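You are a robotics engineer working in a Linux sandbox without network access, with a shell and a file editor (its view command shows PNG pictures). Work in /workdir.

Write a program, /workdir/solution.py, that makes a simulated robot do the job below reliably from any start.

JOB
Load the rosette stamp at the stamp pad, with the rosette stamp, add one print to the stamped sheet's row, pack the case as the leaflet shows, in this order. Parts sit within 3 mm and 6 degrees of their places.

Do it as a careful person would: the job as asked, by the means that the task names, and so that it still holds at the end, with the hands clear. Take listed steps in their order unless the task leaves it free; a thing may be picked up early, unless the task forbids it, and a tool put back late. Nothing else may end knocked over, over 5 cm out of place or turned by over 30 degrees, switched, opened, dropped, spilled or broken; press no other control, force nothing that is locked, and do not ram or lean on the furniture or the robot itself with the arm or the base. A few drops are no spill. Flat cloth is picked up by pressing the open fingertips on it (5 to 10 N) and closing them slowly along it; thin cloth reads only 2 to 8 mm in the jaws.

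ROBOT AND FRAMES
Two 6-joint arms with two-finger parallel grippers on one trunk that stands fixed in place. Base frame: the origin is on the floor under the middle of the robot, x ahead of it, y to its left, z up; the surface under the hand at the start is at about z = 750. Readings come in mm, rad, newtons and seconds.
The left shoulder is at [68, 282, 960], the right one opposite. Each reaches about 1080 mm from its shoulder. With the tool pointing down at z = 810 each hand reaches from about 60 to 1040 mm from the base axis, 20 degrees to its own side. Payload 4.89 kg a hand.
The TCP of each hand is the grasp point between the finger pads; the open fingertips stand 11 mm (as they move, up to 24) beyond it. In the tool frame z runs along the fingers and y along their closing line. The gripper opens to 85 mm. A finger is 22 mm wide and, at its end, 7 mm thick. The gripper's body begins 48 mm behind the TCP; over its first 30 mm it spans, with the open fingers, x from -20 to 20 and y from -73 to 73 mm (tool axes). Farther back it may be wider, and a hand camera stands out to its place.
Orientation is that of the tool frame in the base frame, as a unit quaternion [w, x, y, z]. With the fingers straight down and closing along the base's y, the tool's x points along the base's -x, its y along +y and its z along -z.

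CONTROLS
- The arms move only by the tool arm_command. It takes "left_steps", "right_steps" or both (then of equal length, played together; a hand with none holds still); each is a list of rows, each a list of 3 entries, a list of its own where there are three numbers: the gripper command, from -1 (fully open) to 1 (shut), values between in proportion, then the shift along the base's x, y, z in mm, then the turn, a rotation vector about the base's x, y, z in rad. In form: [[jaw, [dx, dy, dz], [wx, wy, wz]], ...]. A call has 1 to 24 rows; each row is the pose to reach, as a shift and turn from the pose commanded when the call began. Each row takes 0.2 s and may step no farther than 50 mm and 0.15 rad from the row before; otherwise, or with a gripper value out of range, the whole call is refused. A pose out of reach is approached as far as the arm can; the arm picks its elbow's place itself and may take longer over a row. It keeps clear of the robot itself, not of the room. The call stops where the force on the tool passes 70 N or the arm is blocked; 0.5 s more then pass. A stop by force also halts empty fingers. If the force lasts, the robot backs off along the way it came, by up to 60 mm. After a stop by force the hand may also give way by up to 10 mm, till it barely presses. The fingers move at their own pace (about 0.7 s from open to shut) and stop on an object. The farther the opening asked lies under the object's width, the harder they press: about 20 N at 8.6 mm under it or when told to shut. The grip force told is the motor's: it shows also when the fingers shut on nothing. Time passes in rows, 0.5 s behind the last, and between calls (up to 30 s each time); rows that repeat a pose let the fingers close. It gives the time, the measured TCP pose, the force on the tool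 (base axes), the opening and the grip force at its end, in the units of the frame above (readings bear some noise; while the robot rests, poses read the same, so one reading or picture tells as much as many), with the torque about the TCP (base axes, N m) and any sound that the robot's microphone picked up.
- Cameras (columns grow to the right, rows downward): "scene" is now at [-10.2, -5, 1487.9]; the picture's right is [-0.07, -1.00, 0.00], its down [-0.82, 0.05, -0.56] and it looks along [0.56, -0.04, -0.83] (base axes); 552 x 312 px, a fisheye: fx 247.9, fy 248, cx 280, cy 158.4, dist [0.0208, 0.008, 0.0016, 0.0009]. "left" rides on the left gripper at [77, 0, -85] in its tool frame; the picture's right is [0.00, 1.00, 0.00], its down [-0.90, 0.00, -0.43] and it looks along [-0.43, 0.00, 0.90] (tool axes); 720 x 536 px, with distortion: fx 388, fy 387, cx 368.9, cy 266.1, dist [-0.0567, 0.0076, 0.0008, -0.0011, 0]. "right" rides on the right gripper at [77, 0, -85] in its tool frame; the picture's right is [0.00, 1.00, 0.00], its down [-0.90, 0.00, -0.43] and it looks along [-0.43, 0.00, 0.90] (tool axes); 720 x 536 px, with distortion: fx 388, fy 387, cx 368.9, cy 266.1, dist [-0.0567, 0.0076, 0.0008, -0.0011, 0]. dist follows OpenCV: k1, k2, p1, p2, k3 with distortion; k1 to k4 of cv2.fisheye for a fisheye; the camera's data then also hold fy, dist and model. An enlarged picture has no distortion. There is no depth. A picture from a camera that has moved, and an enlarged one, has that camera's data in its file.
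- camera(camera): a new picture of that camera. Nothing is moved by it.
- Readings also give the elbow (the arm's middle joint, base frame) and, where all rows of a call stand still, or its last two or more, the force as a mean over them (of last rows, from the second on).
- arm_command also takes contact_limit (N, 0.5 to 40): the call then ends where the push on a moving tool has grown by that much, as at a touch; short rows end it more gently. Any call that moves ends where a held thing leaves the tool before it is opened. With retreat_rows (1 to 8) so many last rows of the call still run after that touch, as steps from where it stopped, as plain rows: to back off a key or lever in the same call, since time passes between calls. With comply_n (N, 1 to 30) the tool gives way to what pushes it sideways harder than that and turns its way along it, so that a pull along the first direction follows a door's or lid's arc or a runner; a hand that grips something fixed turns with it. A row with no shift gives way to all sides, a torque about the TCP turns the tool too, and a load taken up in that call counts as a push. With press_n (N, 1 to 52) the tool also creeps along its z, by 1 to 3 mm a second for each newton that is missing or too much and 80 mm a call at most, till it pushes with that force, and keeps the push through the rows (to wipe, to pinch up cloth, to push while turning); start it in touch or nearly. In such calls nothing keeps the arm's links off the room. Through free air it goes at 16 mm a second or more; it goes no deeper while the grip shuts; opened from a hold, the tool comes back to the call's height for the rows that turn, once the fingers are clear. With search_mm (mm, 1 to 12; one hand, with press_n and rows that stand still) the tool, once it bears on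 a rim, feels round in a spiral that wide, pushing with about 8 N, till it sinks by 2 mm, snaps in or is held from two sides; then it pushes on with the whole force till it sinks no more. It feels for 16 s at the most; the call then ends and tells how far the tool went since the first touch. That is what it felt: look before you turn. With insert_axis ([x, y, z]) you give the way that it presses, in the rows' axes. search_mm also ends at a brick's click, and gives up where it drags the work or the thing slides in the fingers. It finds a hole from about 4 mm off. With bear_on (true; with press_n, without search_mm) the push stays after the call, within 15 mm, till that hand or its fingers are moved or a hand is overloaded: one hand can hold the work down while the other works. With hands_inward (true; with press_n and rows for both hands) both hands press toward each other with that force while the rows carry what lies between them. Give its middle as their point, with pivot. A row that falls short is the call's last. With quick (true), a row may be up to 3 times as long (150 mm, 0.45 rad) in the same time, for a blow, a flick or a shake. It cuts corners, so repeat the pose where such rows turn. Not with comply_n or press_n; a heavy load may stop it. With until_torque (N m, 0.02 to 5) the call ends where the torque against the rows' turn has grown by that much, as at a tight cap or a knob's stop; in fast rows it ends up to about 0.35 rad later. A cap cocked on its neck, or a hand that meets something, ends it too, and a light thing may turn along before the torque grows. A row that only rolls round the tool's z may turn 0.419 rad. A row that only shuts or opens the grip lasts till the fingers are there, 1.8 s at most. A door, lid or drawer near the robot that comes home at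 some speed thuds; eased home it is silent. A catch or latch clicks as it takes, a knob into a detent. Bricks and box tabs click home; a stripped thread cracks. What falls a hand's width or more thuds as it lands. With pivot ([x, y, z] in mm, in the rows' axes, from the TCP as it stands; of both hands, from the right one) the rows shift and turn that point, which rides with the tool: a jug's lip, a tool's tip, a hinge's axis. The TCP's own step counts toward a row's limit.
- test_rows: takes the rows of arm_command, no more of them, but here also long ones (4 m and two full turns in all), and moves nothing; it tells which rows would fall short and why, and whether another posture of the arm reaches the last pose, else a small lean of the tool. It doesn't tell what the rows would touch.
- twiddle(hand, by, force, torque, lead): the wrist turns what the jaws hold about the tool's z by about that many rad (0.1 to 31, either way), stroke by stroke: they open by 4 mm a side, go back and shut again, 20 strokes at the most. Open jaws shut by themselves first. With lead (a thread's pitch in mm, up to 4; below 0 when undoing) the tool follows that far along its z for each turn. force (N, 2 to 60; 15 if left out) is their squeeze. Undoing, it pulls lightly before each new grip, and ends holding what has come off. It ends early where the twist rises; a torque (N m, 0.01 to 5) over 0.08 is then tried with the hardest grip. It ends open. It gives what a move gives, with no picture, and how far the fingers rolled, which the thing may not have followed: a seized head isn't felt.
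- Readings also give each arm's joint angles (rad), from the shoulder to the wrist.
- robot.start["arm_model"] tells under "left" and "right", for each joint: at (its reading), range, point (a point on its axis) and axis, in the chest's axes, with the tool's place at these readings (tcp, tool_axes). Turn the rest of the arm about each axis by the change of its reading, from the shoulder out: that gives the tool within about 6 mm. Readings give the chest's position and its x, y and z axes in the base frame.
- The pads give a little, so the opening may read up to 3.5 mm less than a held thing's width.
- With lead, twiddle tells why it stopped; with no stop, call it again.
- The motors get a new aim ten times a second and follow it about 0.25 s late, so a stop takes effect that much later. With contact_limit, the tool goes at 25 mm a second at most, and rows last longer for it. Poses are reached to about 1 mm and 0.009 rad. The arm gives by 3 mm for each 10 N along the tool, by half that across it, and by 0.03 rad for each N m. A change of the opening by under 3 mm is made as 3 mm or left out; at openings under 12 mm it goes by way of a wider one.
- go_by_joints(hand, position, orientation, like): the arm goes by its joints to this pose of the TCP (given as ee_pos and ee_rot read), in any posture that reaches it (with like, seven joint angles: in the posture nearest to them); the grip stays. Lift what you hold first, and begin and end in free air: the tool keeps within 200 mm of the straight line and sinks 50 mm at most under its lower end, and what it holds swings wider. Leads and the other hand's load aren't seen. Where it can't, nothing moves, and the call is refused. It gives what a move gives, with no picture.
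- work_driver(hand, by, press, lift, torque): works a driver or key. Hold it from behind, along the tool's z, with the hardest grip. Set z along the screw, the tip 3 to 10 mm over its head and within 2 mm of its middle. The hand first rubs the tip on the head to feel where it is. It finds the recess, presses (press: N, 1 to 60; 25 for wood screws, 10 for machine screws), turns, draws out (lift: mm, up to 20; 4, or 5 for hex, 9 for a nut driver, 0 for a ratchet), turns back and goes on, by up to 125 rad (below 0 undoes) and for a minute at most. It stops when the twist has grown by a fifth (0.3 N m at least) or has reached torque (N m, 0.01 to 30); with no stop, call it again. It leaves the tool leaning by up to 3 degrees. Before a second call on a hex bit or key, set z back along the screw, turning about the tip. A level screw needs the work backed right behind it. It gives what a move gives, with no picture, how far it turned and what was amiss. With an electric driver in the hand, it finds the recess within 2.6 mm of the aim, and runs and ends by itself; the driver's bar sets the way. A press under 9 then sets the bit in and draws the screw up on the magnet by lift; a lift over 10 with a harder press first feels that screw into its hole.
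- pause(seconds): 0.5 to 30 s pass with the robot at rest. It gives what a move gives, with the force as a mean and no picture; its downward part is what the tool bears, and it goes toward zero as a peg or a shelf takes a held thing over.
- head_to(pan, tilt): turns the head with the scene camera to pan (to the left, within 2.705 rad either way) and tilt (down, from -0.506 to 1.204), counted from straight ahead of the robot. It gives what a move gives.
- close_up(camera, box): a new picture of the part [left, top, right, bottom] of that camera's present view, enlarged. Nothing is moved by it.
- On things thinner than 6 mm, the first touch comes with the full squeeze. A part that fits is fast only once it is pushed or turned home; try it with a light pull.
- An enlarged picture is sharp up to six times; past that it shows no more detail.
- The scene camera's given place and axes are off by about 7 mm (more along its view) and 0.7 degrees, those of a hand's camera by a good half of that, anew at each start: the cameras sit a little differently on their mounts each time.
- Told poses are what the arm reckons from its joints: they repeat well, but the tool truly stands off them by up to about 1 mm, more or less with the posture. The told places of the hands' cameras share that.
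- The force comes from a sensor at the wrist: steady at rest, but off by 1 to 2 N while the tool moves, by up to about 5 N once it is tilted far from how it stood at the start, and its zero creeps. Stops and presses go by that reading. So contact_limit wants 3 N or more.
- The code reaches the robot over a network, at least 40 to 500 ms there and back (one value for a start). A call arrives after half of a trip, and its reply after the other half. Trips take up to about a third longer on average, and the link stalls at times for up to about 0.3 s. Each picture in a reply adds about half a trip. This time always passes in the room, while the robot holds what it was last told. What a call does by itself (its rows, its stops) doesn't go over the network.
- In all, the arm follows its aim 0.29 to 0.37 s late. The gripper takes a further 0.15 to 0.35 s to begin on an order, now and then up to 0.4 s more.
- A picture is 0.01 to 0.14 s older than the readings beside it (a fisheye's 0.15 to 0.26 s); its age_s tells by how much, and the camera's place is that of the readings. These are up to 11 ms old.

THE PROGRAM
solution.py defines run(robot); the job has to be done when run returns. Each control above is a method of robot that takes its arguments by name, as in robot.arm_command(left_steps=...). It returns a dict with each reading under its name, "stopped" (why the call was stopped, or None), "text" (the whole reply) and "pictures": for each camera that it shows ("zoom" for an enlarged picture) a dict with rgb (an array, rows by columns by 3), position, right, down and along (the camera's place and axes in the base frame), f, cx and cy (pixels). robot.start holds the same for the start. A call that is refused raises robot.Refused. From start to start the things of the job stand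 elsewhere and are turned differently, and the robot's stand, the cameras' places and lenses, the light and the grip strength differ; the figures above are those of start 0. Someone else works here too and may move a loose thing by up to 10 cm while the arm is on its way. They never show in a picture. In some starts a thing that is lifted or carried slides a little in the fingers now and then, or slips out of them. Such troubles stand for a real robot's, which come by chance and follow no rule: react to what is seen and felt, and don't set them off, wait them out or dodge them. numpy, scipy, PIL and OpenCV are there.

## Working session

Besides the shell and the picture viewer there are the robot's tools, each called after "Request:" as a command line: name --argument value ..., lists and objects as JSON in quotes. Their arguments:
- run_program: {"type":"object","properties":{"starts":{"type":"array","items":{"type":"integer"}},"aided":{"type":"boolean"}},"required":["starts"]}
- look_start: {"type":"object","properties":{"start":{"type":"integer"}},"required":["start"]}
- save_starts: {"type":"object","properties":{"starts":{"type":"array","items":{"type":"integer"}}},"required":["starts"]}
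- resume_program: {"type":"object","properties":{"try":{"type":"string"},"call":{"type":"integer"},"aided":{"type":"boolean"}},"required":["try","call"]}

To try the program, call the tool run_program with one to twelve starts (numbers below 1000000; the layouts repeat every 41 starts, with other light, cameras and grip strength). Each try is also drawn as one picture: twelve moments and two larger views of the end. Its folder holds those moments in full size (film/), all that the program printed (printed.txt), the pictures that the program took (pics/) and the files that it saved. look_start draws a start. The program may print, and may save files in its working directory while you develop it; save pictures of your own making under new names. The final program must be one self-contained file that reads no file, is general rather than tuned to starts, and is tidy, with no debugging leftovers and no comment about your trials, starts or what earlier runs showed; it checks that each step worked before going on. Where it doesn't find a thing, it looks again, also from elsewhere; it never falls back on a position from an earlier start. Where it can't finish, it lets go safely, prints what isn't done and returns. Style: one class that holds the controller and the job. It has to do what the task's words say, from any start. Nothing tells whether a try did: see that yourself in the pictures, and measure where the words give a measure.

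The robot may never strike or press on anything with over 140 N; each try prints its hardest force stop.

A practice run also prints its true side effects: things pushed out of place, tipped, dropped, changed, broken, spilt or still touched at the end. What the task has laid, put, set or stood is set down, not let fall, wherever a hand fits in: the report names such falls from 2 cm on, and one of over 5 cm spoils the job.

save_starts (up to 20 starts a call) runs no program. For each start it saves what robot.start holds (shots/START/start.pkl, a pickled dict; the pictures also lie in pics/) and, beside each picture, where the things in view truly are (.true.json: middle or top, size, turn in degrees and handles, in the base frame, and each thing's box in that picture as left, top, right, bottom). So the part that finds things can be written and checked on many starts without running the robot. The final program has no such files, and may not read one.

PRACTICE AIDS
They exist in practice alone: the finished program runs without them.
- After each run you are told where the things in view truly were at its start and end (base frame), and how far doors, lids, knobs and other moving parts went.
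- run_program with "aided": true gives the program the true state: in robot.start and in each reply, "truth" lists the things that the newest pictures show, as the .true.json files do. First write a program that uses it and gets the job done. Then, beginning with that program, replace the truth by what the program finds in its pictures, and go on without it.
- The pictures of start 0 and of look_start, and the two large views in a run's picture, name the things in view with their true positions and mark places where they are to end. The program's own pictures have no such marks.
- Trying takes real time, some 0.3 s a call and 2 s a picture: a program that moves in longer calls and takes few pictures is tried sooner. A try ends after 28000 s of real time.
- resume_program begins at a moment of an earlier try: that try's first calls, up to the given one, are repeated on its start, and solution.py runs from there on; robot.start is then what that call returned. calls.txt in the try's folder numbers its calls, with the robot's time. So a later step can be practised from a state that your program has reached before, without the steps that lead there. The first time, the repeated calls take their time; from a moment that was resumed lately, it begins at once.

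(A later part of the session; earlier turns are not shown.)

Request:
run_program --starts '[1,3,23,8,29,37]' --aided true

```text
start 1: the program ran to its end; ended at 407 s after 215 calls; force stops 0; side effects: none; picture: runs/019_start1/film.png
truly, at the start (base frame, mm): rosette stamp middle [835.0, 108.0, 763.0], turned -130.0 degrees; stamp pad middle [925.0, 215.0, 757.0], turned -89.0 degrees; stamped sheet middle [772.0, -41.0, 750.0], its own corners [[624.0, 65.0, 750.0], [623.0, -145.0, 750.0], [920.0, -146.0, 750.0], [921.0, 64.0, 750.0]], 100% lying open; stamp case middle [552.0, -278.0, 756.0], turned -93.0 degrees; stamp pad lid middle [923.0, 215.0, 758.0], turned -89.0 degrees; star stamp middle [752.0, 164.0, 763.0], turned 61.0 degrees; heart stamp middle [876.0, -233.0, 767.0], turned -64.0 degrees; sun stamp middle [871.0, -279.0, 767.0], turned -100.0 degrees; moon stamp middle [873.0, -321.0, 767.0], turned -70.0 degrees; flower stamp middle [834.0, -233.0, 767.0], turned -63.0 degrees; arrow stamp middle [827.0, -319.0, 767.0], turned -80.0 degrees; clear hood middle [736.0, -277.0, 778.0], turned -89.0 degrees; drop stamp middle [828.0, -363.0, 767.0], turned -114.0 degrees; leaf stamp middle [827.0, -281.0, 767.0], turned -67.0 degrees; picture stamp tray middle [852.0, -299.0, 756.0], turned -92.0 degrees; tick stamp middle [871.0, -367.0, 767.0], turned -94.0 degrees
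truly, at the end (base frame, mm): rosette stamp middle [906.0, -24.0, 764.0], turned -121.0 degrees; stamp pad middle [553.0, 104.0, 757.0], turned -24.0 degrees; stamped sheet middle [796.0, -29.0, 750.0], its own corners [[644.0, 72.0, 750.0], [650.0, -138.0, 750.0], [947.0, -130.0, 750.0], [941.0, 80.0, 750.0]], 100% lying open; stamp case middle [552.0, -278.0, 756.0], turned -93.0 degrees; stamp pad lid middle [538.0, -7.0, 756.0], turned -25.0 degrees; star stamp middle [752.0, 164.0, 763.0], turned 61.0 degrees; heart stamp middle [876.0, -233.0, 767.0], turned -64.0 degrees; sun stamp middle [871.0, -279.0, 767.0], turned -100.0 degrees; moon stamp middle [873.0, -321.0, 767.0], turned -70.0 degrees; flower stamp middle [834.0, -233.0, 767.0], turned -63.0 degrees; arrow stamp middle [827.0, -319.0, 767.0], turned -80.0 degrees; clear hood middle [736.0, -277.0, 778.0], turned -89.0 degrees; rocker blotter middle [630.0, -715.0, 778.0], turned -84.0 degrees
truly, parts that move: red ink pad lid turns from 0 (shut) to 125 (open) degrees: -0 at the start, -0 to -0 on the way, -0 at the end
Trying again: the stamp does not stand in the row.
Trying again: the sheet does not stay where it was seen.
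Trying again: the sheet does not stay where it was seen.
Trying again: the sheet does not stay where it was seen.
Stopped: the sheet does not stay where it was seen.
Not done: load the rosette stamp and add the print; make room for packing; pack the pad; pack the lid; pack the rosette; pack the star; find the stamps in the tray; pack the heart; pack the sun; pack the moon; pack the flower; pack the arrow; check the case's contents; pack the hood.
real 706 cpu 27 pictures 83 98

start 3: the program ran to its end; ended at 777 s after 391 calls; force stops 0; side effects: none; picture: runs/019_start3/film.png
truly, at the start (base frame, mm): rosette stamp middle [964.0, 96.0, 763.0], turned -119.0 degrees; stamp pad middle [887.0, 194.0, 757.0], turned -64.0 degrees; stamped sheet middle [822.0, -41.0, 750.0], its own corners [[674.0, 65.0, 750.0], [673.0, -145.0, 750.0], [970.0, -146.0, 750.0], [971.0, 64.0, 750.0]], 100% lying open; stamp case middle [614.0, -314.0, 756.0], turned -73.0 degrees; stamp pad lid middle [886.0, 193.0, 758.0], turned -64.0 degrees; star stamp middle [715.0, 178.0, 763.0], turned -159.0 degrees; heart stamp middle [919.0, -235.0, 767.0], turned -57.0 degrees; sun stamp middle [920.0, -281.0, 767.0], turned -93.0 degrees; moon stamp middle [927.0, -322.0, 767.0], turned -63.0 degrees; flower stamp middle [877.0, -240.0, 767.0], turned -56.0 degrees; arrow stamp middle [881.0, -327.0, 767.0], turned -73.0 degrees; clear hood middle [774.0, -290.0, 778.0], turned -90.0 degrees; leaf stamp middle [876.0, -288.0, 767.0], turned -59.0 degrees; drop stamp middle [887.0, -370.0, 767.0], turned -107.0 degrees
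truly, at the end (base frame, mm): rosette stamp middle [635.0, -314.0, 769.0], turned 107.0 degrees; stamp pad middle [594.0, -250.0, 763.0], turned -73.0 degrees; stamped sheet middle [821.0, -41.0, 750.0], its own corners [[675.0, 66.0, 750.0], [671.0, -144.0, 750.0], [968.0, -148.0, 750.0], [971.0, 61.0, 750.0]], 100% lying open; stamp case middle [614.0, -314.0, 756.0], turned -73.0 degrees; stamp pad lid middle [593.0, -250.0, 764.0], turned -73.0 degrees; star stamp middle [645.0, -346.0, 769.0], turned 143.0 degrees; heart stamp middle [655.0, -376.0, 769.0], turned -72.0 degrees; sun stamp middle [664.0, -409.0, 769.0], turned -103.0 degrees; moon stamp middle [597.0, -326.0, 769.0], turned -73.0 degrees; flower stamp middle [607.0, -358.0, 769.0], turned -145.0 degrees; arrow stamp middle [617.0, -389.0, 769.0], turned -72.0 degrees; clear hood middle [615.0, -315.0, 784.0], turned -72.0 degrees
truly, parts that move: red ink pad lid turns from 0 (shut) to 125 (open) degrees: -0 at the start, -0 to -0 on the way, -0 at the end; phrase stamp wheel turns from 0 (shut) to 270 (open) degrees: 0 at the start, 0 to 0 on the way, 0 at the end; pre-inked stamp top slides from 0 (shut) to 8 (open) mm: -0 at the start, -0 to -0 on the way, -0 at the end; blue ink pad lid turns from 0 (shut) to 125 (open) degrees: -0 at the start, -0 to -0 on the way, -0 at the end
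Trying again: the rosette cannot be made out in the fingers.
Trying again: the rosette cannot be made out in the fingers.
Trying again: the rosette cannot be made out in the fingers.
Trying again: the fingers did not close on the lid.
Trying again: the rosette cannot be made out in the fingers.
Trying again: the arrow does not go into its place.
The print is made and the case is packed.
real 1430 cpu 72 pictures 129 172

start 23: the program ran to its end; ended at 632 s after 295 calls; force stops 0; side effects: none; picture: runs/019_start23/film.png
truly, at the start (base frame, mm): rosette stamp middle [875.0, 140.0, 763.0], turned -143.0 degrees; stamp pad middle [779.0, 210.0, 757.0], turned -81.0 degrees; stamped sheet middle [772.0, -41.0, 750.0], its own corners [[624.0, 65.0, 750.0], [623.0, -145.0, 750.0], [920.0, -146.0, 750.0], [921.0, 64.0, 750.0]], 100% lying open; stamp case middle [600.0, -310.0, 756.0], turned 92.0 degrees; stamp pad lid middle [778.0, 210.0, 758.0], turned -81.0 degrees; star stamp middle [759.0, 93.0, 763.0], turned -31.0 degrees; heart stamp middle [877.0, -208.0, 767.0], turned -61.0 degrees; sun stamp middle [874.0, -254.0, 767.0], turned -97.0 degrees; moon stamp middle [877.0, -296.0, 767.0], turned -68.0 degrees; flower stamp middle [834.0, -210.0, 767.0], turned -61.0 degrees; arrow stamp middle [831.0, -297.0, 767.0], turned -78.0 degrees; clear hood middle [726.0, -295.0, 778.0], turned -86.0 degrees; drop stamp middle [834.0, -340.0, 767.0], turned -112.0 degrees; leaf stamp middle [829.0, -258.0, 767.0], turned -64.0 degrees; invoice middle [705.0, -525.0, 750.0], its own corners [[596.0, -457.0, 750.0], [604.0, -605.0, 750.0], [814.0, -594.0, 750.0], [806.0, -446.0, 750.0]], 100% lying open; tick stamp middle [877.0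, -342.0, 767.0], turned -91.0 degrees
truly, at the end (base frame, mm): rosette stamp middle [579.0, -305.0, 769.0], turned 92.0 degrees; stamp pad middle [602.0, -377.0, 763.0], turned 91.0 degrees; stamped sheet middle [772.0, -40.0, 750.0], its own corners [[624.0, 65.0, 750.0], [624.0, -145.0, 750.0], [921.0, -146.0, 750.0], [921.0, 64.0, 750.0]], 100% lying open; stamp case middle [600.0, -310.0, 756.0], turned 92.0 degrees; stamp pad lid middle [604.0, -377.0, 764.0], turned 92.0 degrees; star stamp middle [578.0, -272.0, 769.0], turned -52.0 degrees; heart stamp middle [578.0, -239.0, 769.0], turned 92.0 degrees; sun stamp middle [577.0, -205.0, 769.0], turned -28.0 degrees; moon stamp middle [619.0, -303.0, 769.0], turned 92.0 degrees; flower stamp middle [619.0, -271.0, 769.0], turned 19.0 degrees; arrow stamp middle [617.0, -237.0, 769.0], turned 92.0 degrees; clear hood middle [600.0, -310.0, 784.0], turned -88.0 degrees; rocker blotter middle [630.0, -715.0, 778.0], turned -84.0 degrees
truly, parts that move: red ink pad lid turns from 0 (shut) to 125 (open) degrees: -0 at the start, -0 to -0 on the way, -0 at the end; phrase stamp wheel turns from 0 (shut) to 270 (open) degrees: 0 at the start, 0 to 0 on the way, 0 at the end; pre-inked stamp top slides from 0 (shut) to 8 (open) mm: -0 at the start, -0 to -0 on the way, -0 at the end
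The print is made and the case is packed.
real 1111 cpu 51 pictures 100 146

start 8: the program ran to its end; ended at 417 s after 189 calls; force stops 0; side effects: none; picture: runs/019_start8/film.png
truly, at the start (base frame, mm): rosette stamp middle [931.0, 107.0, 763.0], turned -140.0 degrees; stamped sheet middle [822.0, -41.0, 750.0], its own corners [[674.0, 65.0, 750.0], [673.0, -145.0, 750.0], [970.0, -146.0, 750.0], [971.0, 64.0, 750.0]], 100% lying open; stamp case middle [640.0, -300.0, 756.0], turned -103.0 degrees; stamp pad lid middle [874.0, 264.0, 758.0], turned -49.0 degrees; star stamp middle [800.0, 131.0, 763.0], turned 100.0 degrees; heart stamp middle [927.0, -208.0, 767.0], turned -61.0 degrees; sun stamp middle [924.0, -255.0, 767.0], turned -97.0 degrees; moon stamp middle [927.0, -296.0, 767.0], turned -68.0 degrees; flower stamp middle [884.0, -210.0, 767.0], turned -61.0 degrees; arrow stamp middle [881.0, -297.0, 767.0], turned -78.0 degrees; clear hood middle [785.0, -279.0, 778.0], turned -92.0 degrees; invoice middle [755.0, -525.0, 750.0], its own corners [[646.0, -457.0, 750.0], [654.0, -605.0, 750.0], [864.0, -594.0, 750.0], [856.0, -446.0, 750.0]], 100% lying open; drop stamp middle [884.0, -340.0, 767.0], turned -112.0 degrees; leaf stamp middle [879.0, -258.0, 767.0], turned -64.0 degrees; phrase stamp middle [780.0, -685.0, 794.0], turned -95.0 degrees; picture stamp tray middle [905.0, -275.0, 756.0], turned -90.0 degrees
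truly, at the end (base frame, mm): rosette stamp middle [932.0, 109.0, 763.0], turned -139.0 degrees; stamp pad middle [599.0, 115.0, 757.0], turned -34.0 degrees; stamped sheet middle [822.0, -41.0, 750.0], its own corners [[674.0, 65.0, 750.0], [673.0, -145.0, 750.0], [970.0, -146.0, 750.0], [971.0, 64.0, 750.0]], 100% lying open; stamp case middle [640.0, -300.0, 756.0], turned -103.0 degrees; stamp pad lid middle [588.0, -9.0, 756.0], turned -34.0 degrees; star stamp middle [800.0, 131.0, 763.0], turned 100.0 degrees; heart stamp middle [927.0, -208.0, 767.0], turned -61.0 degrees; sun stamp middle [924.0, -255.0, 767.0], turned -97.0 degrees; moon stamp middle [927.0, -296.0, 767.0], turned -68.0 degrees; flower stamp middle [884.0, -210.0, 767.0], turned -61.0 degrees; arrow stamp middle [881.0, -297.0, 767.0], turned -78.0 degrees; clear hood middle [785.0, -279.0, 778.0], turned -92.0 degrees; leaflet middle [1099.0, -118.0, 883.0], turned -86.0 degrees; leaf stamp middle [879.0, -258.0, 767.0], turned -64.0 degrees; picture stamp tray middle [905.0, -275.0, 756.0], turned -90.0 degrees
truly, parts that move: red ink pad lid turns from 0 (shut) to 125 (open) degrees: -0 at the start, -0 to -0 on the way, -0 at the end; phrase stamp wheel turns from 0 (shut) to 270 (open) degrees: 0 at the start, 0 to 0 on the way, 0 at the end
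Trying again: the rosette cannot be made out in the fingers.
Trying again: the rosette cannot be made out in the fingers.
Trying again: the rosette cannot be made out in the fingers.
Trying again: the rosette cannot be made out in the fingers.
Trying again: the rosette cannot be made out in the fingers.
Trying again: the rosette cannot be made out in the fingers.
Trying again: the rosette cannot be made out in the fingers.
Trying again: the rosette cannot be made out in the fingers.
Traceback (most recent call last):
  File "solution.py", line 1351, in ih
    l=j.held[h]; p=l.pose.copy(); f0(h); d=l.pose@inverse(p); say(' hold',l.name,(l.pose[:3,3]-p[:3,3]),np.degrees(Rotation.from_matrix(d[:3,:3]).as_rotvec()),fmt(last.get(l.name,[0,0])[1]),j.opening(h),R.true(l.name))
                                  ~~^^^
  File "solution.py", line 1036, in inspect_hold
    raise Setback(f"the {load.name} cannot be made out in the fingers")
          ~~~~~~~^^^^^^^^^^^^^^^^^^^^^^^^^^^^^^^^^^^^^^^^^^^^^^^^^^^^^^
  File "solution.py", line 1382, in count
    if n[0]>MAXSET: raise Abort('setbacks')
                    ^^^^^^^^^^^^^^^^^^^^^^^
<run_path>.Abort: setbacks
real 663 cpu 35 pictures 60 74

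start 29: the program ran to its end; ended at 641 s after 310 calls; force stops 0; side effects: none; picture: runs/019_start29/film.png
truly, at the start (base frame, mm): rosette stamp middle [826.0, 106.0, 763.0], turned -144.0 degrees; stamp pad middle [815.0, 217.0, 757.0], turned -66.0 degrees; stamped sheet middle [822.0, -91.0, 750.0], its own corners [[674.0, 15.0, 750.0], [673.0, -195.0, 750.0], [970.0, -196.0, 750.0], [971.0, 14.0, 750.0]], 100% lying open; stamp case middle [648.0, -346.0, 756.0], turned -91.0 degrees; stamp pad lid middle [814.0, 217.0, 758.0], turned -66.0 degrees; star stamp middle [914.0, 50.0, 763.0], turned -133.0 degrees; heart stamp middle [927.0, -258.0, 767.0], turned -61.0 degrees; sun stamp middle [924.0, -305.0, 767.0], turned -97.0 degrees; moon stamp middle [927.0, -346.0, 767.0], turned -68.0 degrees; flower stamp middle [884.0, -260.0, 767.0], turned -61.0 degrees; arrow stamp middle [881.0, -347.0, 767.0], turned -78.0 degrees; clear hood middle [792.0, -344.0, 778.0], turned -90.0 degrees; drop stamp middle [884.0, -390.0, 767.0], turned -112.0 degrees; invoice middle [755.0, -575.0, 750.0], its own corners [[646.0, -507.0, 750.0], [654.0, -655.0, 750.0], [864.0, -644.0, 750.0], [856.0, -496.0, 750.0]], 100% lying open; leaf stamp middle [879.0, -308.0, 767.0], turned -64.0 degrees; picture stamp tray middle [905.0, -325.0, 756.0], turned -90.0 degrees
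truly, at the end (base frame, mm): rosette stamp middle [669.0, -351.0, 769.0], turned 89.0 degrees; stamp pad middle [650.0, -278.0, 763.0], turned -91.0 degrees; stamped sheet middle [822.0, -91.0, 750.0], its own corners [[674.0, 15.0, 750.0], [673.0, -195.0, 750.0], [970.0, -196.0, 750.0], [971.0, 14.0, 750.0]], 100% lying open; stamp case middle [648.0, -346.0, 756.0], turned -91.0 degrees; stamp pad lid middle [649.0, -278.0, 765.0], turned -91.0 degrees; star stamp middle [668.0, -385.0, 769.0], turned -164.0 degrees; heart stamp middle [667.0, -418.0, 769.0], turned -91.0 degrees; sun stamp middle [667.0, -451.0, 769.0], turned -150.0 degrees; moon stamp middle [628.0, -351.0, 769.0], turned -89.0 degrees; flower stamp middle [627.0, -384.0, 769.0], turned -162.0 degrees; arrow stamp middle [627.0, -418.0, 769.0], turned -91.0 degrees; clear hood middle [648.0, -345.0, 784.0], turned -91.0 degrees
truly, parts that move: red ink pad lid turns from 0 (shut) to 125 (open) degrees: -0 at the start, -0 to -0 on the way, -0 at the end; phrase stamp wheel turns from 0 (shut) to 270 (open) degrees: 0 at the start, 0 to 0 on the way, 0 at the end; pre-inked stamp top slides from 0 (shut) to 8 (open) mm: -0 at the start, -0 to -0 on the way, -0 at the end; blue ink pad lid turns from 0 (shut) to 125 (open) degrees: -0 at the start, -0 to -0 on the way, -0 at the end
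Trying again: the pad has been moved.
The print is made and the case is packed.
real 1095 cpu 55 pictures 107 158

start 37: the program ran to its end; ended at 439 s after 198 calls; force stops 0; side effects: none; picture: runs/019_start37/film.png
truly, at the start (base frame, mm): rosette stamp middle [754.0, 264.0, 763.0], turned 87.0 degrees; stamp pad middle [758.0, 379.0, 757.0], turned -72.0 degrees; stamped sheet middle [672.0, 110.0, 750.0], its own corners [[524.0, 215.0, 750.0], [523.0, 5.0, 750.0], [820.0, 4.0, 750.0], [821.0, 214.0, 750.0]], 100% lying open; stamp case middle [447.0, -151.0, 756.0], turned 128.0 degrees; stamp pad lid middle [757.0, 378.0, 758.0], turned -72.0 degrees; star stamp middle [630.0, 311.0, 763.0], turned 26.0 degrees; heart stamp middle [771.0, -84.0, 767.0], turned -57.0 degrees; sun stamp middle [772.0, -131.0, 767.0], turned -93.0 degrees; moon stamp middle [778.0, -172.0, 767.0], turned -64.0 degrees; flower stamp middle [729.0, -89.0, 767.0], turned -57.0 degrees; arrow stamp middle [732.0, -176.0, 767.0], turned -74.0 degrees; clear hood middle [627.0, -148.0, 778.0], turned -90.0 degrees; leaf stamp middle [728.0, -137.0, 767.0], turned -60.0 degrees; drop stamp middle [738.0, -219.0, 767.0], turned -108.0 degrees; picture stamp tray middle [755.0, -153.0, 756.0], turned -86.0 degrees; invoice middle [605.0, -375.0, 750.0], its own corners [[496.0, -307.0, 750.0], [504.0, -454.0, 750.0], [714.0, -443.0, 750.0], [706.0, -296.0, 750.0]], 100% lying open
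truly, at the end (base frame, mm): rosette stamp middle [427.0, -159.0, 769.0], turned 128.0 degrees; stamp pad middle [489.0, -205.0, 763.0], turned 128.0 degrees; stamped sheet middle [672.0, 110.0, 750.0], its own corners [[524.0, 215.0, 750.0], [523.0, 5.0, 750.0], [820.0, 5.0, 750.0], [821.0, 215.0, 750.0]], 100% lying open; stamp case middle [447.0, -151.0, 756.0], turned 128.0 degrees; stamp pad lid middle [490.0, -205.0, 764.0], turned 128.0 degrees; heart stamp middle [771.0, -84.0, 767.0], turned -57.0 degrees; sun stamp middle [772.0, -131.0, 767.0], turned -93.0 degrees; moon stamp middle [778.0, -172.0, 767.0], turned -64.0 degrees; arrow stamp middle [732.0, -176.0, 767.0], turned -74.0 degrees; clear hood middle [627.0, -148.0, 778.0], turned -90.0 degrees; invoice middle [605.0, -375.0, 750.0], its own corners [[496.0, -307.0, 750.0], [504.0, -454.0, 750.0], [714.0, -443.0, 750.0], [706.0, -296.0, 750.0]], 100% lying open; leaf stamp middle [728.0, -137.0, 767.0], turned -60.0 degrees; drop stamp middle [738.0, -219.0, 767.0], turned -108.0 degrees; picture stamp tray middle [755.0, -153.0, 756.0], turned -86.0 degrees; seal press lever middle [570.0, -812.0, 832.0], turned to -0.0 degrees (shut 0.0, open 31.0); rocker blotter middle [530.0, -565.0, 778.0], turned -84.0 degrees
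truly, parts that move: red ink pad lid turns from 0 (shut) to 125 (open) degrees: -0 at the start, -0 to -0 on the way, -0 at the end; blue ink pad lid turns from 0 (shut) to 125 (open) degrees: -0 at the start, -0 to -0 on the way, -0 at the end; pre-inked stamp top slides from 0 (shut) to 8 (open) mm: -0 at the start, -0 to -0 on the way, -0 at the end; seal press lever turns from 0 (shut) to 31 (open) degrees: -0 at the start, -0 to -0 on the way, -0 at the end; seal press die slides from 0 (shut) to 4 (open) mm: -0 at the start, -0 to -0 on the way, -0 at the end; phrase stamp wheel turns from 0 (shut) to 270 (open) degrees: 0 at the start, 0 to 0 on the way, 0 at the end
Trying again: the pad slipped out of the fingers.
Trying again: the fingers did not close on the lid.
Traceback (most recent call last):
  File "solution.py", line 1113, in take
    self.find(self.nearer_hand(name), name)
    ~~~~~~~~~^^^^^^^^^^^^^^^^^^^^^^^^^^^^^^
  File "solution.py", line 871, in find
    for _, guess in chain([(None, self.at[name])] if name in self.at else [], self.search(hand, name)):
                    ~~~~~^^^^^^^^^^^^^^^^^^^^^^^^^^^^^^^^^^^^^^^^^^^^^^^^^^^^^^^^^^^^^^^^^^^^^^^^^^^^^
  File "solution.py", line 1377, in search
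    if k>=MAXGUESS: raise Abort('search')
                    ^^^^^^^^^^^^^^^^^^^^^
<run_path>.Abort: search
real 804 cpu 32 pictures 70 112
```

```bash
cd /workdir; ls src tools runs; wc -l src/*
```

```text
tools/dev.py [run call [patchdict]] builds traced dev program (env G,S = abort limits; resume from an arm_command call). trace in runs/*/trace.txt
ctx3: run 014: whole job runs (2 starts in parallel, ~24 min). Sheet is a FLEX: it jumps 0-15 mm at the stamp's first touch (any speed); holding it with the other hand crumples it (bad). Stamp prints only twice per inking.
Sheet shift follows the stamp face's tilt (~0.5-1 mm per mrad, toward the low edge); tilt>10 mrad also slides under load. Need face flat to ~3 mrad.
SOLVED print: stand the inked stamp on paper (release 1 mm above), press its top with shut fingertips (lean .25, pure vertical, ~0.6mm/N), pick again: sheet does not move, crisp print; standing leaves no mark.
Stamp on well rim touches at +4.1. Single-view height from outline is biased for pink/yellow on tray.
runs:
002_start1
005_start0
006_start0
007_start0
008_start0
009_start0
010_start0
011_start0
012_start0
013_start0
014_start0
014_start1
015_start1
016_start1
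017_start1
018_start1
019_start1
019_start23
019_start29
019_start3
019_start37
019_start8

src:
a_geometry.py
b_models.py
c_pictures.py
d_controller.py
e_finding.py
f_handling.py
g_job.py

tools:
all.py
ba.pkl
ba.py
build.sh
cam.py
cams.py
col.py
dev.py
ed.py
grid.py
mont.py
off.py
rec.py
tab.py
vw.py
x1.py
x2.py
x3.py
x4.py
x5.py
xlib.py
  147 src/a_geometry.py
  193 src/b_models.py
  227 src/c_pictures.py
  208 src/d_controller.py
  174 src/e_finding.py
  148 src/f_handling.py
  193 src/g_job.py
 1290 total
```

```bash
cd /workdir; cat src/a_geometry.py src/b_models.py
```

```text
"""Ink the rosette stamp, add a print to the sheet's row and pack the stamp case.

Lengths are in mm and angles in rad. A pose is a 4 x 4 matrix. The frame of a thing lies under
its middle, with x along its length and z up. Things are found by their colours in the hand
cameras' pictures and then measured by fitting their shapes to the edges seen there.
"""
from contextlib import suppress
from functools import lru_cache
from itertools import chain, product
from types import SimpleNamespace as Record

import cv2
import numpy as np
from scipy.ndimage import gaussian_filter1d
from scipy.spatial import ConvexHull
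from scipy.spatial.transform import Rotation


# ---------------------------------------------------------------- poses and shapes

def pose(x=0.0, y=0.0, z=0.0, yaw=0.0, pitch=0.0, roll=0.0):
    matrix = np.eye(4)
    matrix[:3, :3] = Rotation.from_euler("ZYX", [yaw, pitch, roll]).as_matrix()
    matrix[:3, 3] = x, y, z
    return matrix


def offset(vector):
    """The pose of a shift and a rotation vector, given as six numbers."""
    matrix = pose(*vector[:3])
    matrix[:3, :3] = Rotation.from_rotvec(vector[3:]).as_matrix()
    return matrix


def inverse(matrix):
    return np.linalg.inv(matrix)


def transform(matrix, points):
    return np.asarray(points, float) @ matrix[:3, :3].T + matrix[:3, 3]


def raised(matrix, height):
    return pose(z=height) @ matrix


def heading(matrix):
    return np.arctan2(matrix[1, 0], matrix[0, 0])


def tilt(matrix):
    return np.arccos(np.clip(matrix[2, 2], -1, 1))


def wrap(angle, period=2 * np.pi):
    return (angle + period / 2) % period - period / 2


def apart(first, second):
    """The level distance of two poses."""
    return np.linalg.norm(first[:2, 3] - second[:2, 3])


def levelled(matrix, z):
    return pose(*matrix[:2, 3], z, heading(matrix))


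def turns(count):
    return np.arange(count) * 2 * np.pi / count


def polar(radii):
    """Points at even angles round the origin, the first on the y axis."""
    angle = turns(len(radii))
    return np.c_[-np.sin(angle), np.cos(angle)] * np.array(radii)[:, None]


def circle(radius, x=0.0, y=0.0, count=40):
    return polar([radius] * count) + [x, y]


def rectangle(length, width, x=0.0, y=0.0):
    return np.array([[-1, -1], [1, -1], [1, 1], [-1, 1]]) * [length / 2, width / 2] + [x, y]


def level(outline, z):
    return np.c_[outline, np.full(len(outline), float(z))]


def solid(*points):
    """A convex part: its corners, its triangles and its bounding planes."""
    hull = ConvexHull(np.vstack(points))
    return Record(corners=hull.points[hull.vertices], triangles=hull.points[hull.simplices],
                  planes=np.unique(hull.equations.round(3), axis=0))


def prism(outline, bottom, top):
    return solid(level(outline, bottom), level(outline, top))


def turned(*profile):
    """A convex part turned about z from (radius, height) pairs."""
    return solid(*(level(circle(radius), z) for radius, z in profile))


def pierces(part, eye, points, margin, end=1.0):
    """Whether the sight lines from eye to the points (or on to `end` times as far) meet the part."""
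    normals = part.planes[:, :3]
    room = margin - part.planes[:, 3] - normals @ eye
    rate = (points - eye) @ normals.T
    share = room / np.where(np.abs(rate) < 1e-9, 1e-9, rate)
    enter = np.where(rate < 0, share, 0).max(axis=1)
    leave = np.where(rate >= 0, share, end).min(axis=1)
    return enter < np.minimum(leave, end)


def surface(parts, spacing):
    """The corners of some parts, and points spread over their faces."""
    points = []
    for triangle in np.vstack([part.triangles for part in parts]):
        steps = int(np.linalg.norm(np.ptp(triangle, axis=0)) / spacing) + 1
        shares = [(a, b, steps - a - b) for a in range(steps + 1) for b in range(steps + 1 - a)]
        points.extend(np.array(shares) / steps @ triangle)
    kept = np.unique(np.round(np.array(points) / spacing), axis=0, return_index=True)[1]
    return np.vstack([np.array(points)[kept]] + [part.corners for part in parts])


def clearance(points, obstacles):
    """How far the points keep from the obstacles, given as (shape, pose); 20 if farther."""
    least = 20.0
    for model, where in obstacles:
        local = transform(inverse(where), points)
        near = local[np.all((local > model.corners.min(axis=0) - least) & (local < model.corners.max(axis=0) + least), axis=1)]
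        for part in model.parts if len(near) else ():
            least = min(least, (near @ part.planes[:, :3].T + part.planes[:, 3]).max(axis=1).min())
    return least


def along(loop, spacing):
    """Points spread evenly round a closed line, and the line's direction at each."""
    sides = np.roll(loop, -1, axis=0) - loop
    lengths = np.linalg.norm(sides, axis=1)
    ends = np.cumsum(lengths)
    runs = np.arange(spacing / 2, ends[-1], spacing)
    side = np.searchsorted(ends, runs)
    directions = sides[side] / lengths[side, None]
    return loop[side] + directions * (runs - ends[side] + lengths[side])[:, None], directions


# ---------------------------------------------------------------- the robot

DESK = 750.0
SIDE = {"left": 1, "right": -1}
SHOULDER = np.array([60.0, 420.0, 960.0])
WRIST_BEHIND, WRIST_ASIDE, WRIST_LINK = 242.0, 133.0, 100.0
EASY_STRETCH, FULL_STRETCH, WRIST_ROLL = 785.0, 810.0, 2.85
CAMERA_PLACE, SIGHT = np.array([[77.0, 0.0, -85.0], [-0.26, 0.0, 0.966]])
JAWS = 85.0
DOWNWARD = pose(pitch=np.pi)
TRAVEL_HEIGHT = DESK + 125
RESTS = {"left": (380.0, 450.0, 1050.0), "right": (330.0, -660.0, 1050.0)}
GIVE = 0.5


def hand_pose(x, y, z, yaw=0.0, lean=0.0):
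    """Fingers down, the camera behind them as seen along yaw, the fingertips leaning ahead."""
    return pose(x, y, z, yaw, -lean) @ DOWNWARD


def fingertip(opening):
    """How far the fingertips stand beyond the TCP."""
    return np.sqrt(57.5 ** 2 - (opening / 2 - 5.5) ** 2) - 33


def gripper(opening):
    """The fingers, their linkage and the body, in the tool's frame."""
    tip, half = fingertip(opening), opening / 2
    parts = [prism(rectangle(44, 100), -85, -48)]
    for side in (-1, 1):
        parts.append(prism(rectangle(22, 7.5, y=side * (half + 3.75)), tip - 38, tip))
        parts.append(solid(level(rectangle(15, 9, y=side * (half + 8)), tip - 1),
                           level(rectangle(15, 20, y=side * (half + 12)), tip - 40)))
        parts.append(solid(level(rectangle(30, 26, y=side * (half + 13)), tip - 38),
                           level(rectangle(40, 30 + half / 2, y=side * (28 + 0.45 * half)), -60)))
    return parts


@lru_cache
def hand_points(opening):
    """Points on the gripper and its camera, in the tool's frame."""
    body, *fingers = gripper(opening)
    return np.vstack([surface(fingers, 4), surface([body, prism(rectangle(70, 80, x=65), -115, -78)], 10)])


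def posture(hand, tool):
    """The arm's bearing, its stretch from shoulder to wrist and the wrist's roll at a tool pose."""
    wrist = tool[:3, 3] - WRIST_BEHIND * tool[:3, 2] - SHOULDER * [1, SIDE[hand], 1]
    aside = np.arcsin(min(1.0, WRIST_ASIDE / np.linalg.norm(wrist[:2])))
    bearing = np.arctan2(wrist[1], wrist[0]) + SIDE[hand] * aside
    link = np.cross(tool[:3, 2], [-np.sin(bearing), np.cos(bearing), 0])
    link /= np.linalg.norm(link)
    span = wrist - WRIST_LINK * link
    stretch = np.hypot(span[:2] @ [np.cos(bearing), np.sin(bearing)], span[2])
    return bearing, stretch, np.arctan2(-link @ tool[:3, 1], -link @ tool[:3, 0])


# ---------------------------------------------------------------- the things

FLOOR, DECK, BAY, WELL = 5.6, 13.0, -68.0, 14.2
WELLS = {name: (5.6 + 33.0 * (k % 4), 20.0 if k < 4 else -20.0)
         for k, name in enumerate(["rosette", "star", "heart", "sun", "moon", "flower", "arrow"])}
STAMP_HEIGHT, LABEL, PRINT = 27.0, 4.7, 9.0
FELT, HOOD_ROOF = 11.5, 34.3
TOP = pose(z=STAMP_HEIGHT)

DESK_COLOUR, WOOD, PURPLE, WHITE = (51, 40, 29), (140, 111, 72), (85, 68, 125), (172, 175, 168)
COLOURS = {"rosette": (124, 97, 136), "star": (124, 97, 136), "heart": (135, 81, 101), "sun": (135, 113, 46),
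           "moon": (65, 98, 134), "flower": (135, 81, 42), "arrow": (130, 50, 51),
           "leaf": (90, 118, 53), "tick": (62, 110, 73), "drop": (64, 111, 122)}
BRIGHTER, DARKER, ANY = np.full(3, 0.58), np.full(3, -0.58), np.zeros(3)
BLUER, WARMER, GREYER = np.array([[-0.3, -0.35, 0.9], [0.8, 0.5, 0.0], [0.3, 0.5, 0.8]])


def mark(outline, z, step, window=None):
    """A printed edge: the colour step into it, and the opening in the deck through which it shows."""
    return Record(loop=level(outline, z), step=step, window=window)


def shape(bodies, spacing, sketch=(), marks=(), parts=None, **handling):
    """A thing: the bodies that give its outline (convex parts, and the colour step into them), the spacing
    of its edge points, its sketch from above, its solid parts and, if it is handled, its grips and width."""
    parts = parts or [part for body, _ in bodies for part in body]
    corners = np.vstack([part.corners for part in parts])
    return Record(bodies=bodies, spacing=spacing, sketch=sketch, marks=marks, parts=parts, corners=corners,
                  skin=surface(parts, 10) if handling else None, height=corners[:, 2].max(),
                  radius=np.linalg.norm(corners[:, :2], axis=1).max(), **handling)


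def pinch(width, x, z, yaw, lean=0.0):
    """The tool's pose in a thing's frame with the fingertips at x and their lowest corner at z."""
    return hand_pose(x, 0, z + 11 * abs(np.sin(lean)), yaw, lean) @ pose(z=-fingertip(width))


def case_shape():
    parts = [prism(rectangle(256, 92), 0, FLOOR), prism(rectangle(144, 82, 51), FLOOR, DECK),
             prism(rectangle(8, 82, -119), FLOOR, DECK)]
    parts += [prism(rectangle(27, 8.5, x, y), FLOOR, DECK) for x, y in rectangle(67, 73.5, BAY)]
    bay = rectangle(84, 58, BAY)
    marks = [mark(bay, FLOOR + 0.2, BLUER, rectangle(92, 63, BAY))]
    sketch = [(rectangle(256, 92), WOOD), (bay, PURPLE)]
    for name, (x, y) in WELLS.items():
        sketch.append((circle(WELL, x, y), np.multiply(COLOURS[name], 0.7)))
        if name != "rosette":
            marks += [mark(circle(radius, x, y), FLOOR + 0.2, step, circle(WELL - 1.5, x, y))
                      for radius, step in ((10.97, DARKER), (9.57, BRIGHTER))]
    outline = [parts[0], prism(rectangle(171, 82, 37.5), FLOOR, DECK), prism(rectangle(35, 82, -105.5), FLOOR, DECK)]
    return shape([(outline, WARMER)], 2.5, sketch, marks, parts)


def pad_shape():
    rims = [level(np.vstack([circle(radius, x, y, 16) for x, y in rectangle(80, 54)]), z)
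            for radius, z in ((2.4, 0.4), (3, 1), (3, 12.3), (2.4, 12.9))]
    parts = [solid(*rims), prism(rectangle(83.4, 4.8, y=27.6), 10, 14.2)]
    felt = rectangle(81.5, 52.9, y=-1.3)
    grips = [pinch(60, 0, 3.5, yaw, lean) for yaw in turns(2) for lean in (0, 0.25, -0.25, 0.5, -0.5)]
    return shape([(parts, BLUER)], 1.5, [(rectangle(86, 60), PURPLE), (felt, (35, 32, 60))],
                 [mark(felt, 12.6, DARKER)], width=60, grips=grips)


def lid_shape():
    """The lid has no back wall; it is gripped at an end, where its skirt stands out past the pad."""
    parts = [prism(rectangle(91.1, 57, y=-3.05), 11.5, 12.6), prism(rectangle(91.1, 1.5, y=-30.8), 8.8, 12.6)]
    skirt = np.array([[31.5, 0], [31.5, 12.6], [-31.5, 12.6], [-31.5, 8.8], [-23.2, 0]])
    for x in (-44.8, 44.8):
        parts.append(solid(*(np.c_[np.full(len(skirt), x + half), skirt] for half in (-0.75, 0.75))))
    grips = [pose(yaw=end) @ pinch(63, 40.5 + 11 * np.cos(lean), 7, yaw, lean * np.cos(yaw))
             for end in turns(2) for yaw in turns(2) for lean in (0, 0.25, 0.45)]
    return shape([(parts, BRIGHTER)], 1.5, [(rectangle(91, 57, y=-3), WHITE)], width=63, grips=grips)


def hood_shape():
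    shell = [prism(rectangle(252.5, 89.1), 8, HOOD_ROOF)]
    knob = [turned((7.9, HOOD_ROOF), (7.9, 43)), turned((7.9, 41.7), (11, 43.7), (11, 53.6), (8.8, 56))]
    sketch = [(rectangle(254, 90), (71, 68, 67)), (circle(11), WOOD)]
    grips = [pinch(22, 0, 38, np.pi / 2 + yaw, lean) for yaw in turns(2) for lean in (0, 0.2, -0.2)]
    parts = [prism(rectangle(254, 90), 0, HOOD_ROOF)] + knob
    return shape([(shell, GREYER), (knob, WARMER)], 2.0, sketch, parts=parts, width=22, grips=grips)


def emblem(name):
    """A stamp's emblem as layers of (outlines, inked), in units of its radius."""
    def discs(radius, ring, count):
        return [circle(radius, x, y) for x, y in polar([ring] * count)]

    if name == "rosette":
        wave = 0.935 + 0.045 * np.cos(14 * turns(168))
        return [([polar(wave + 0.06)], 1), ([polar(wave - 0.06)], 0), (discs(0.063, 0.72, 16), 1),
                (discs(0.165, 0.325, 6) + [circle(0.08)], 0.6), (discs(0.135, 0.325, 6), 0)]
    t = turns(60)
    heart = 0.038 * np.c_[16 * np.sin(t) ** 3, 2.5 + np.cos(np.outer(t, [1, 2, 3, 4])) @ [13, -5, -2, -1]]
    ray = level(rectangle(0.09, 0.27, y=0.615), 0)
    arrow = np.array([[0, 0.68], [-0.5, 0], [-0.19, 0], [-0.19, -0.68], [0.19, -0.68], [0.19, 0], [0.5, 0]])
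    figures = {"star": [([polar([0.75, 0.31] * 5)], 1)], "heart": [([heart], 1)], "arrow": [([arrow], 1)],
               "sun": [([circle(0.32)] + [transform(pose(yaw=yaw), ray)[:, :2] for yaw in turns(12)], 1)],
               "moon": [([circle(0.62)], 1), ([circle(0.52, 0.3, 0.15)], 0)], "flower": [(discs(0.23, 0.43, 5), 1)]}
    return [([circle(1)], 1), ([circle(0.872)], 0)] + figures[name]


def stamp_shape():
    parts = [turned((13, 3.3), (13.5, 3.8), (13.5, 8), (13.1, 8.4)), turned((6.8, 8), (6.7, 25.5), (5.7, STAMP_HEIGHT))]
    grips = [pinch(13.3, 0, 11, yaw, lean) for yaw in turns(24) for lean in (0, 0.25, -0.25, 0.5, -0.5)]
    return shape([(parts, ANY)], 1.0, width=13.3, grips=grips)


def label_shape(name):
    """The dark ring round a stamp's emblem, in the frame of the stamp's top."""
    marks = [mark(LABEL * outlines[0], 0, DARKER if inked else BRIGHTER) for outlines, inked in emblem(name)[:2]]
    return shape([], 0.4, marks=marks, parts=[turned((LABEL, -1), (LABEL, 0))])


def sheet_shape():
    return shape([([prism(rectangle(210, 297), 0, 0.1)], BRIGHTER)], 3.0, [(rectangle(210, 297), WHITE)])


SHAPES = {"case": case_shape(), "pad": pad_shape(), "lid": lid_shape(), "hood": hood_shape(),
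          "sheet": sheet_shape(), **dict.fromkeys(COLOURS, stamp_shape())}
LABELS = {name: label_shape(name) for name in WELLS}
PLAIN_RING = LABELS["star"]
LEAFLET = shape([([prism(rectangle(420, 100, y=255), 0, 280)], ANY)], 3.0)
TABLE = shape([([prism(rectangle(3000, 3000), DESK - 30, DESK)], ANY)], 3.0)

# The parts of the desk in which a search for each thing begins.
ZONES = {"case": (550, -240), "hood": (700, -240), "sheet": (750, 10), "lid": (820, 280), "pad": (820, 280),
         **{name: (780, 190) if name in ("rosette", "star") else (830, -240) for name in COLOURS}}

# The leaflet's order: each part's place in the case, and how often its look repeats in a turn.
LID_ON_PAD = pose(0, -1.4, 2)
PLACES = {"pad": pose(BAY, 0, FLOOR), "lid": pose(BAY, 0, FLOOR) @ LID_ON_PAD,
          **{name: pose(x, y, FLOOR) for name, (x, y) in WELLS.items()}, "hood": pose(z=FLOOR)}
FOLDS = {**dict.fromkeys(PLACES, 1), "rosette": 2, "star": 5, "sun": 12, "flower": 5, "hood": 2}
```

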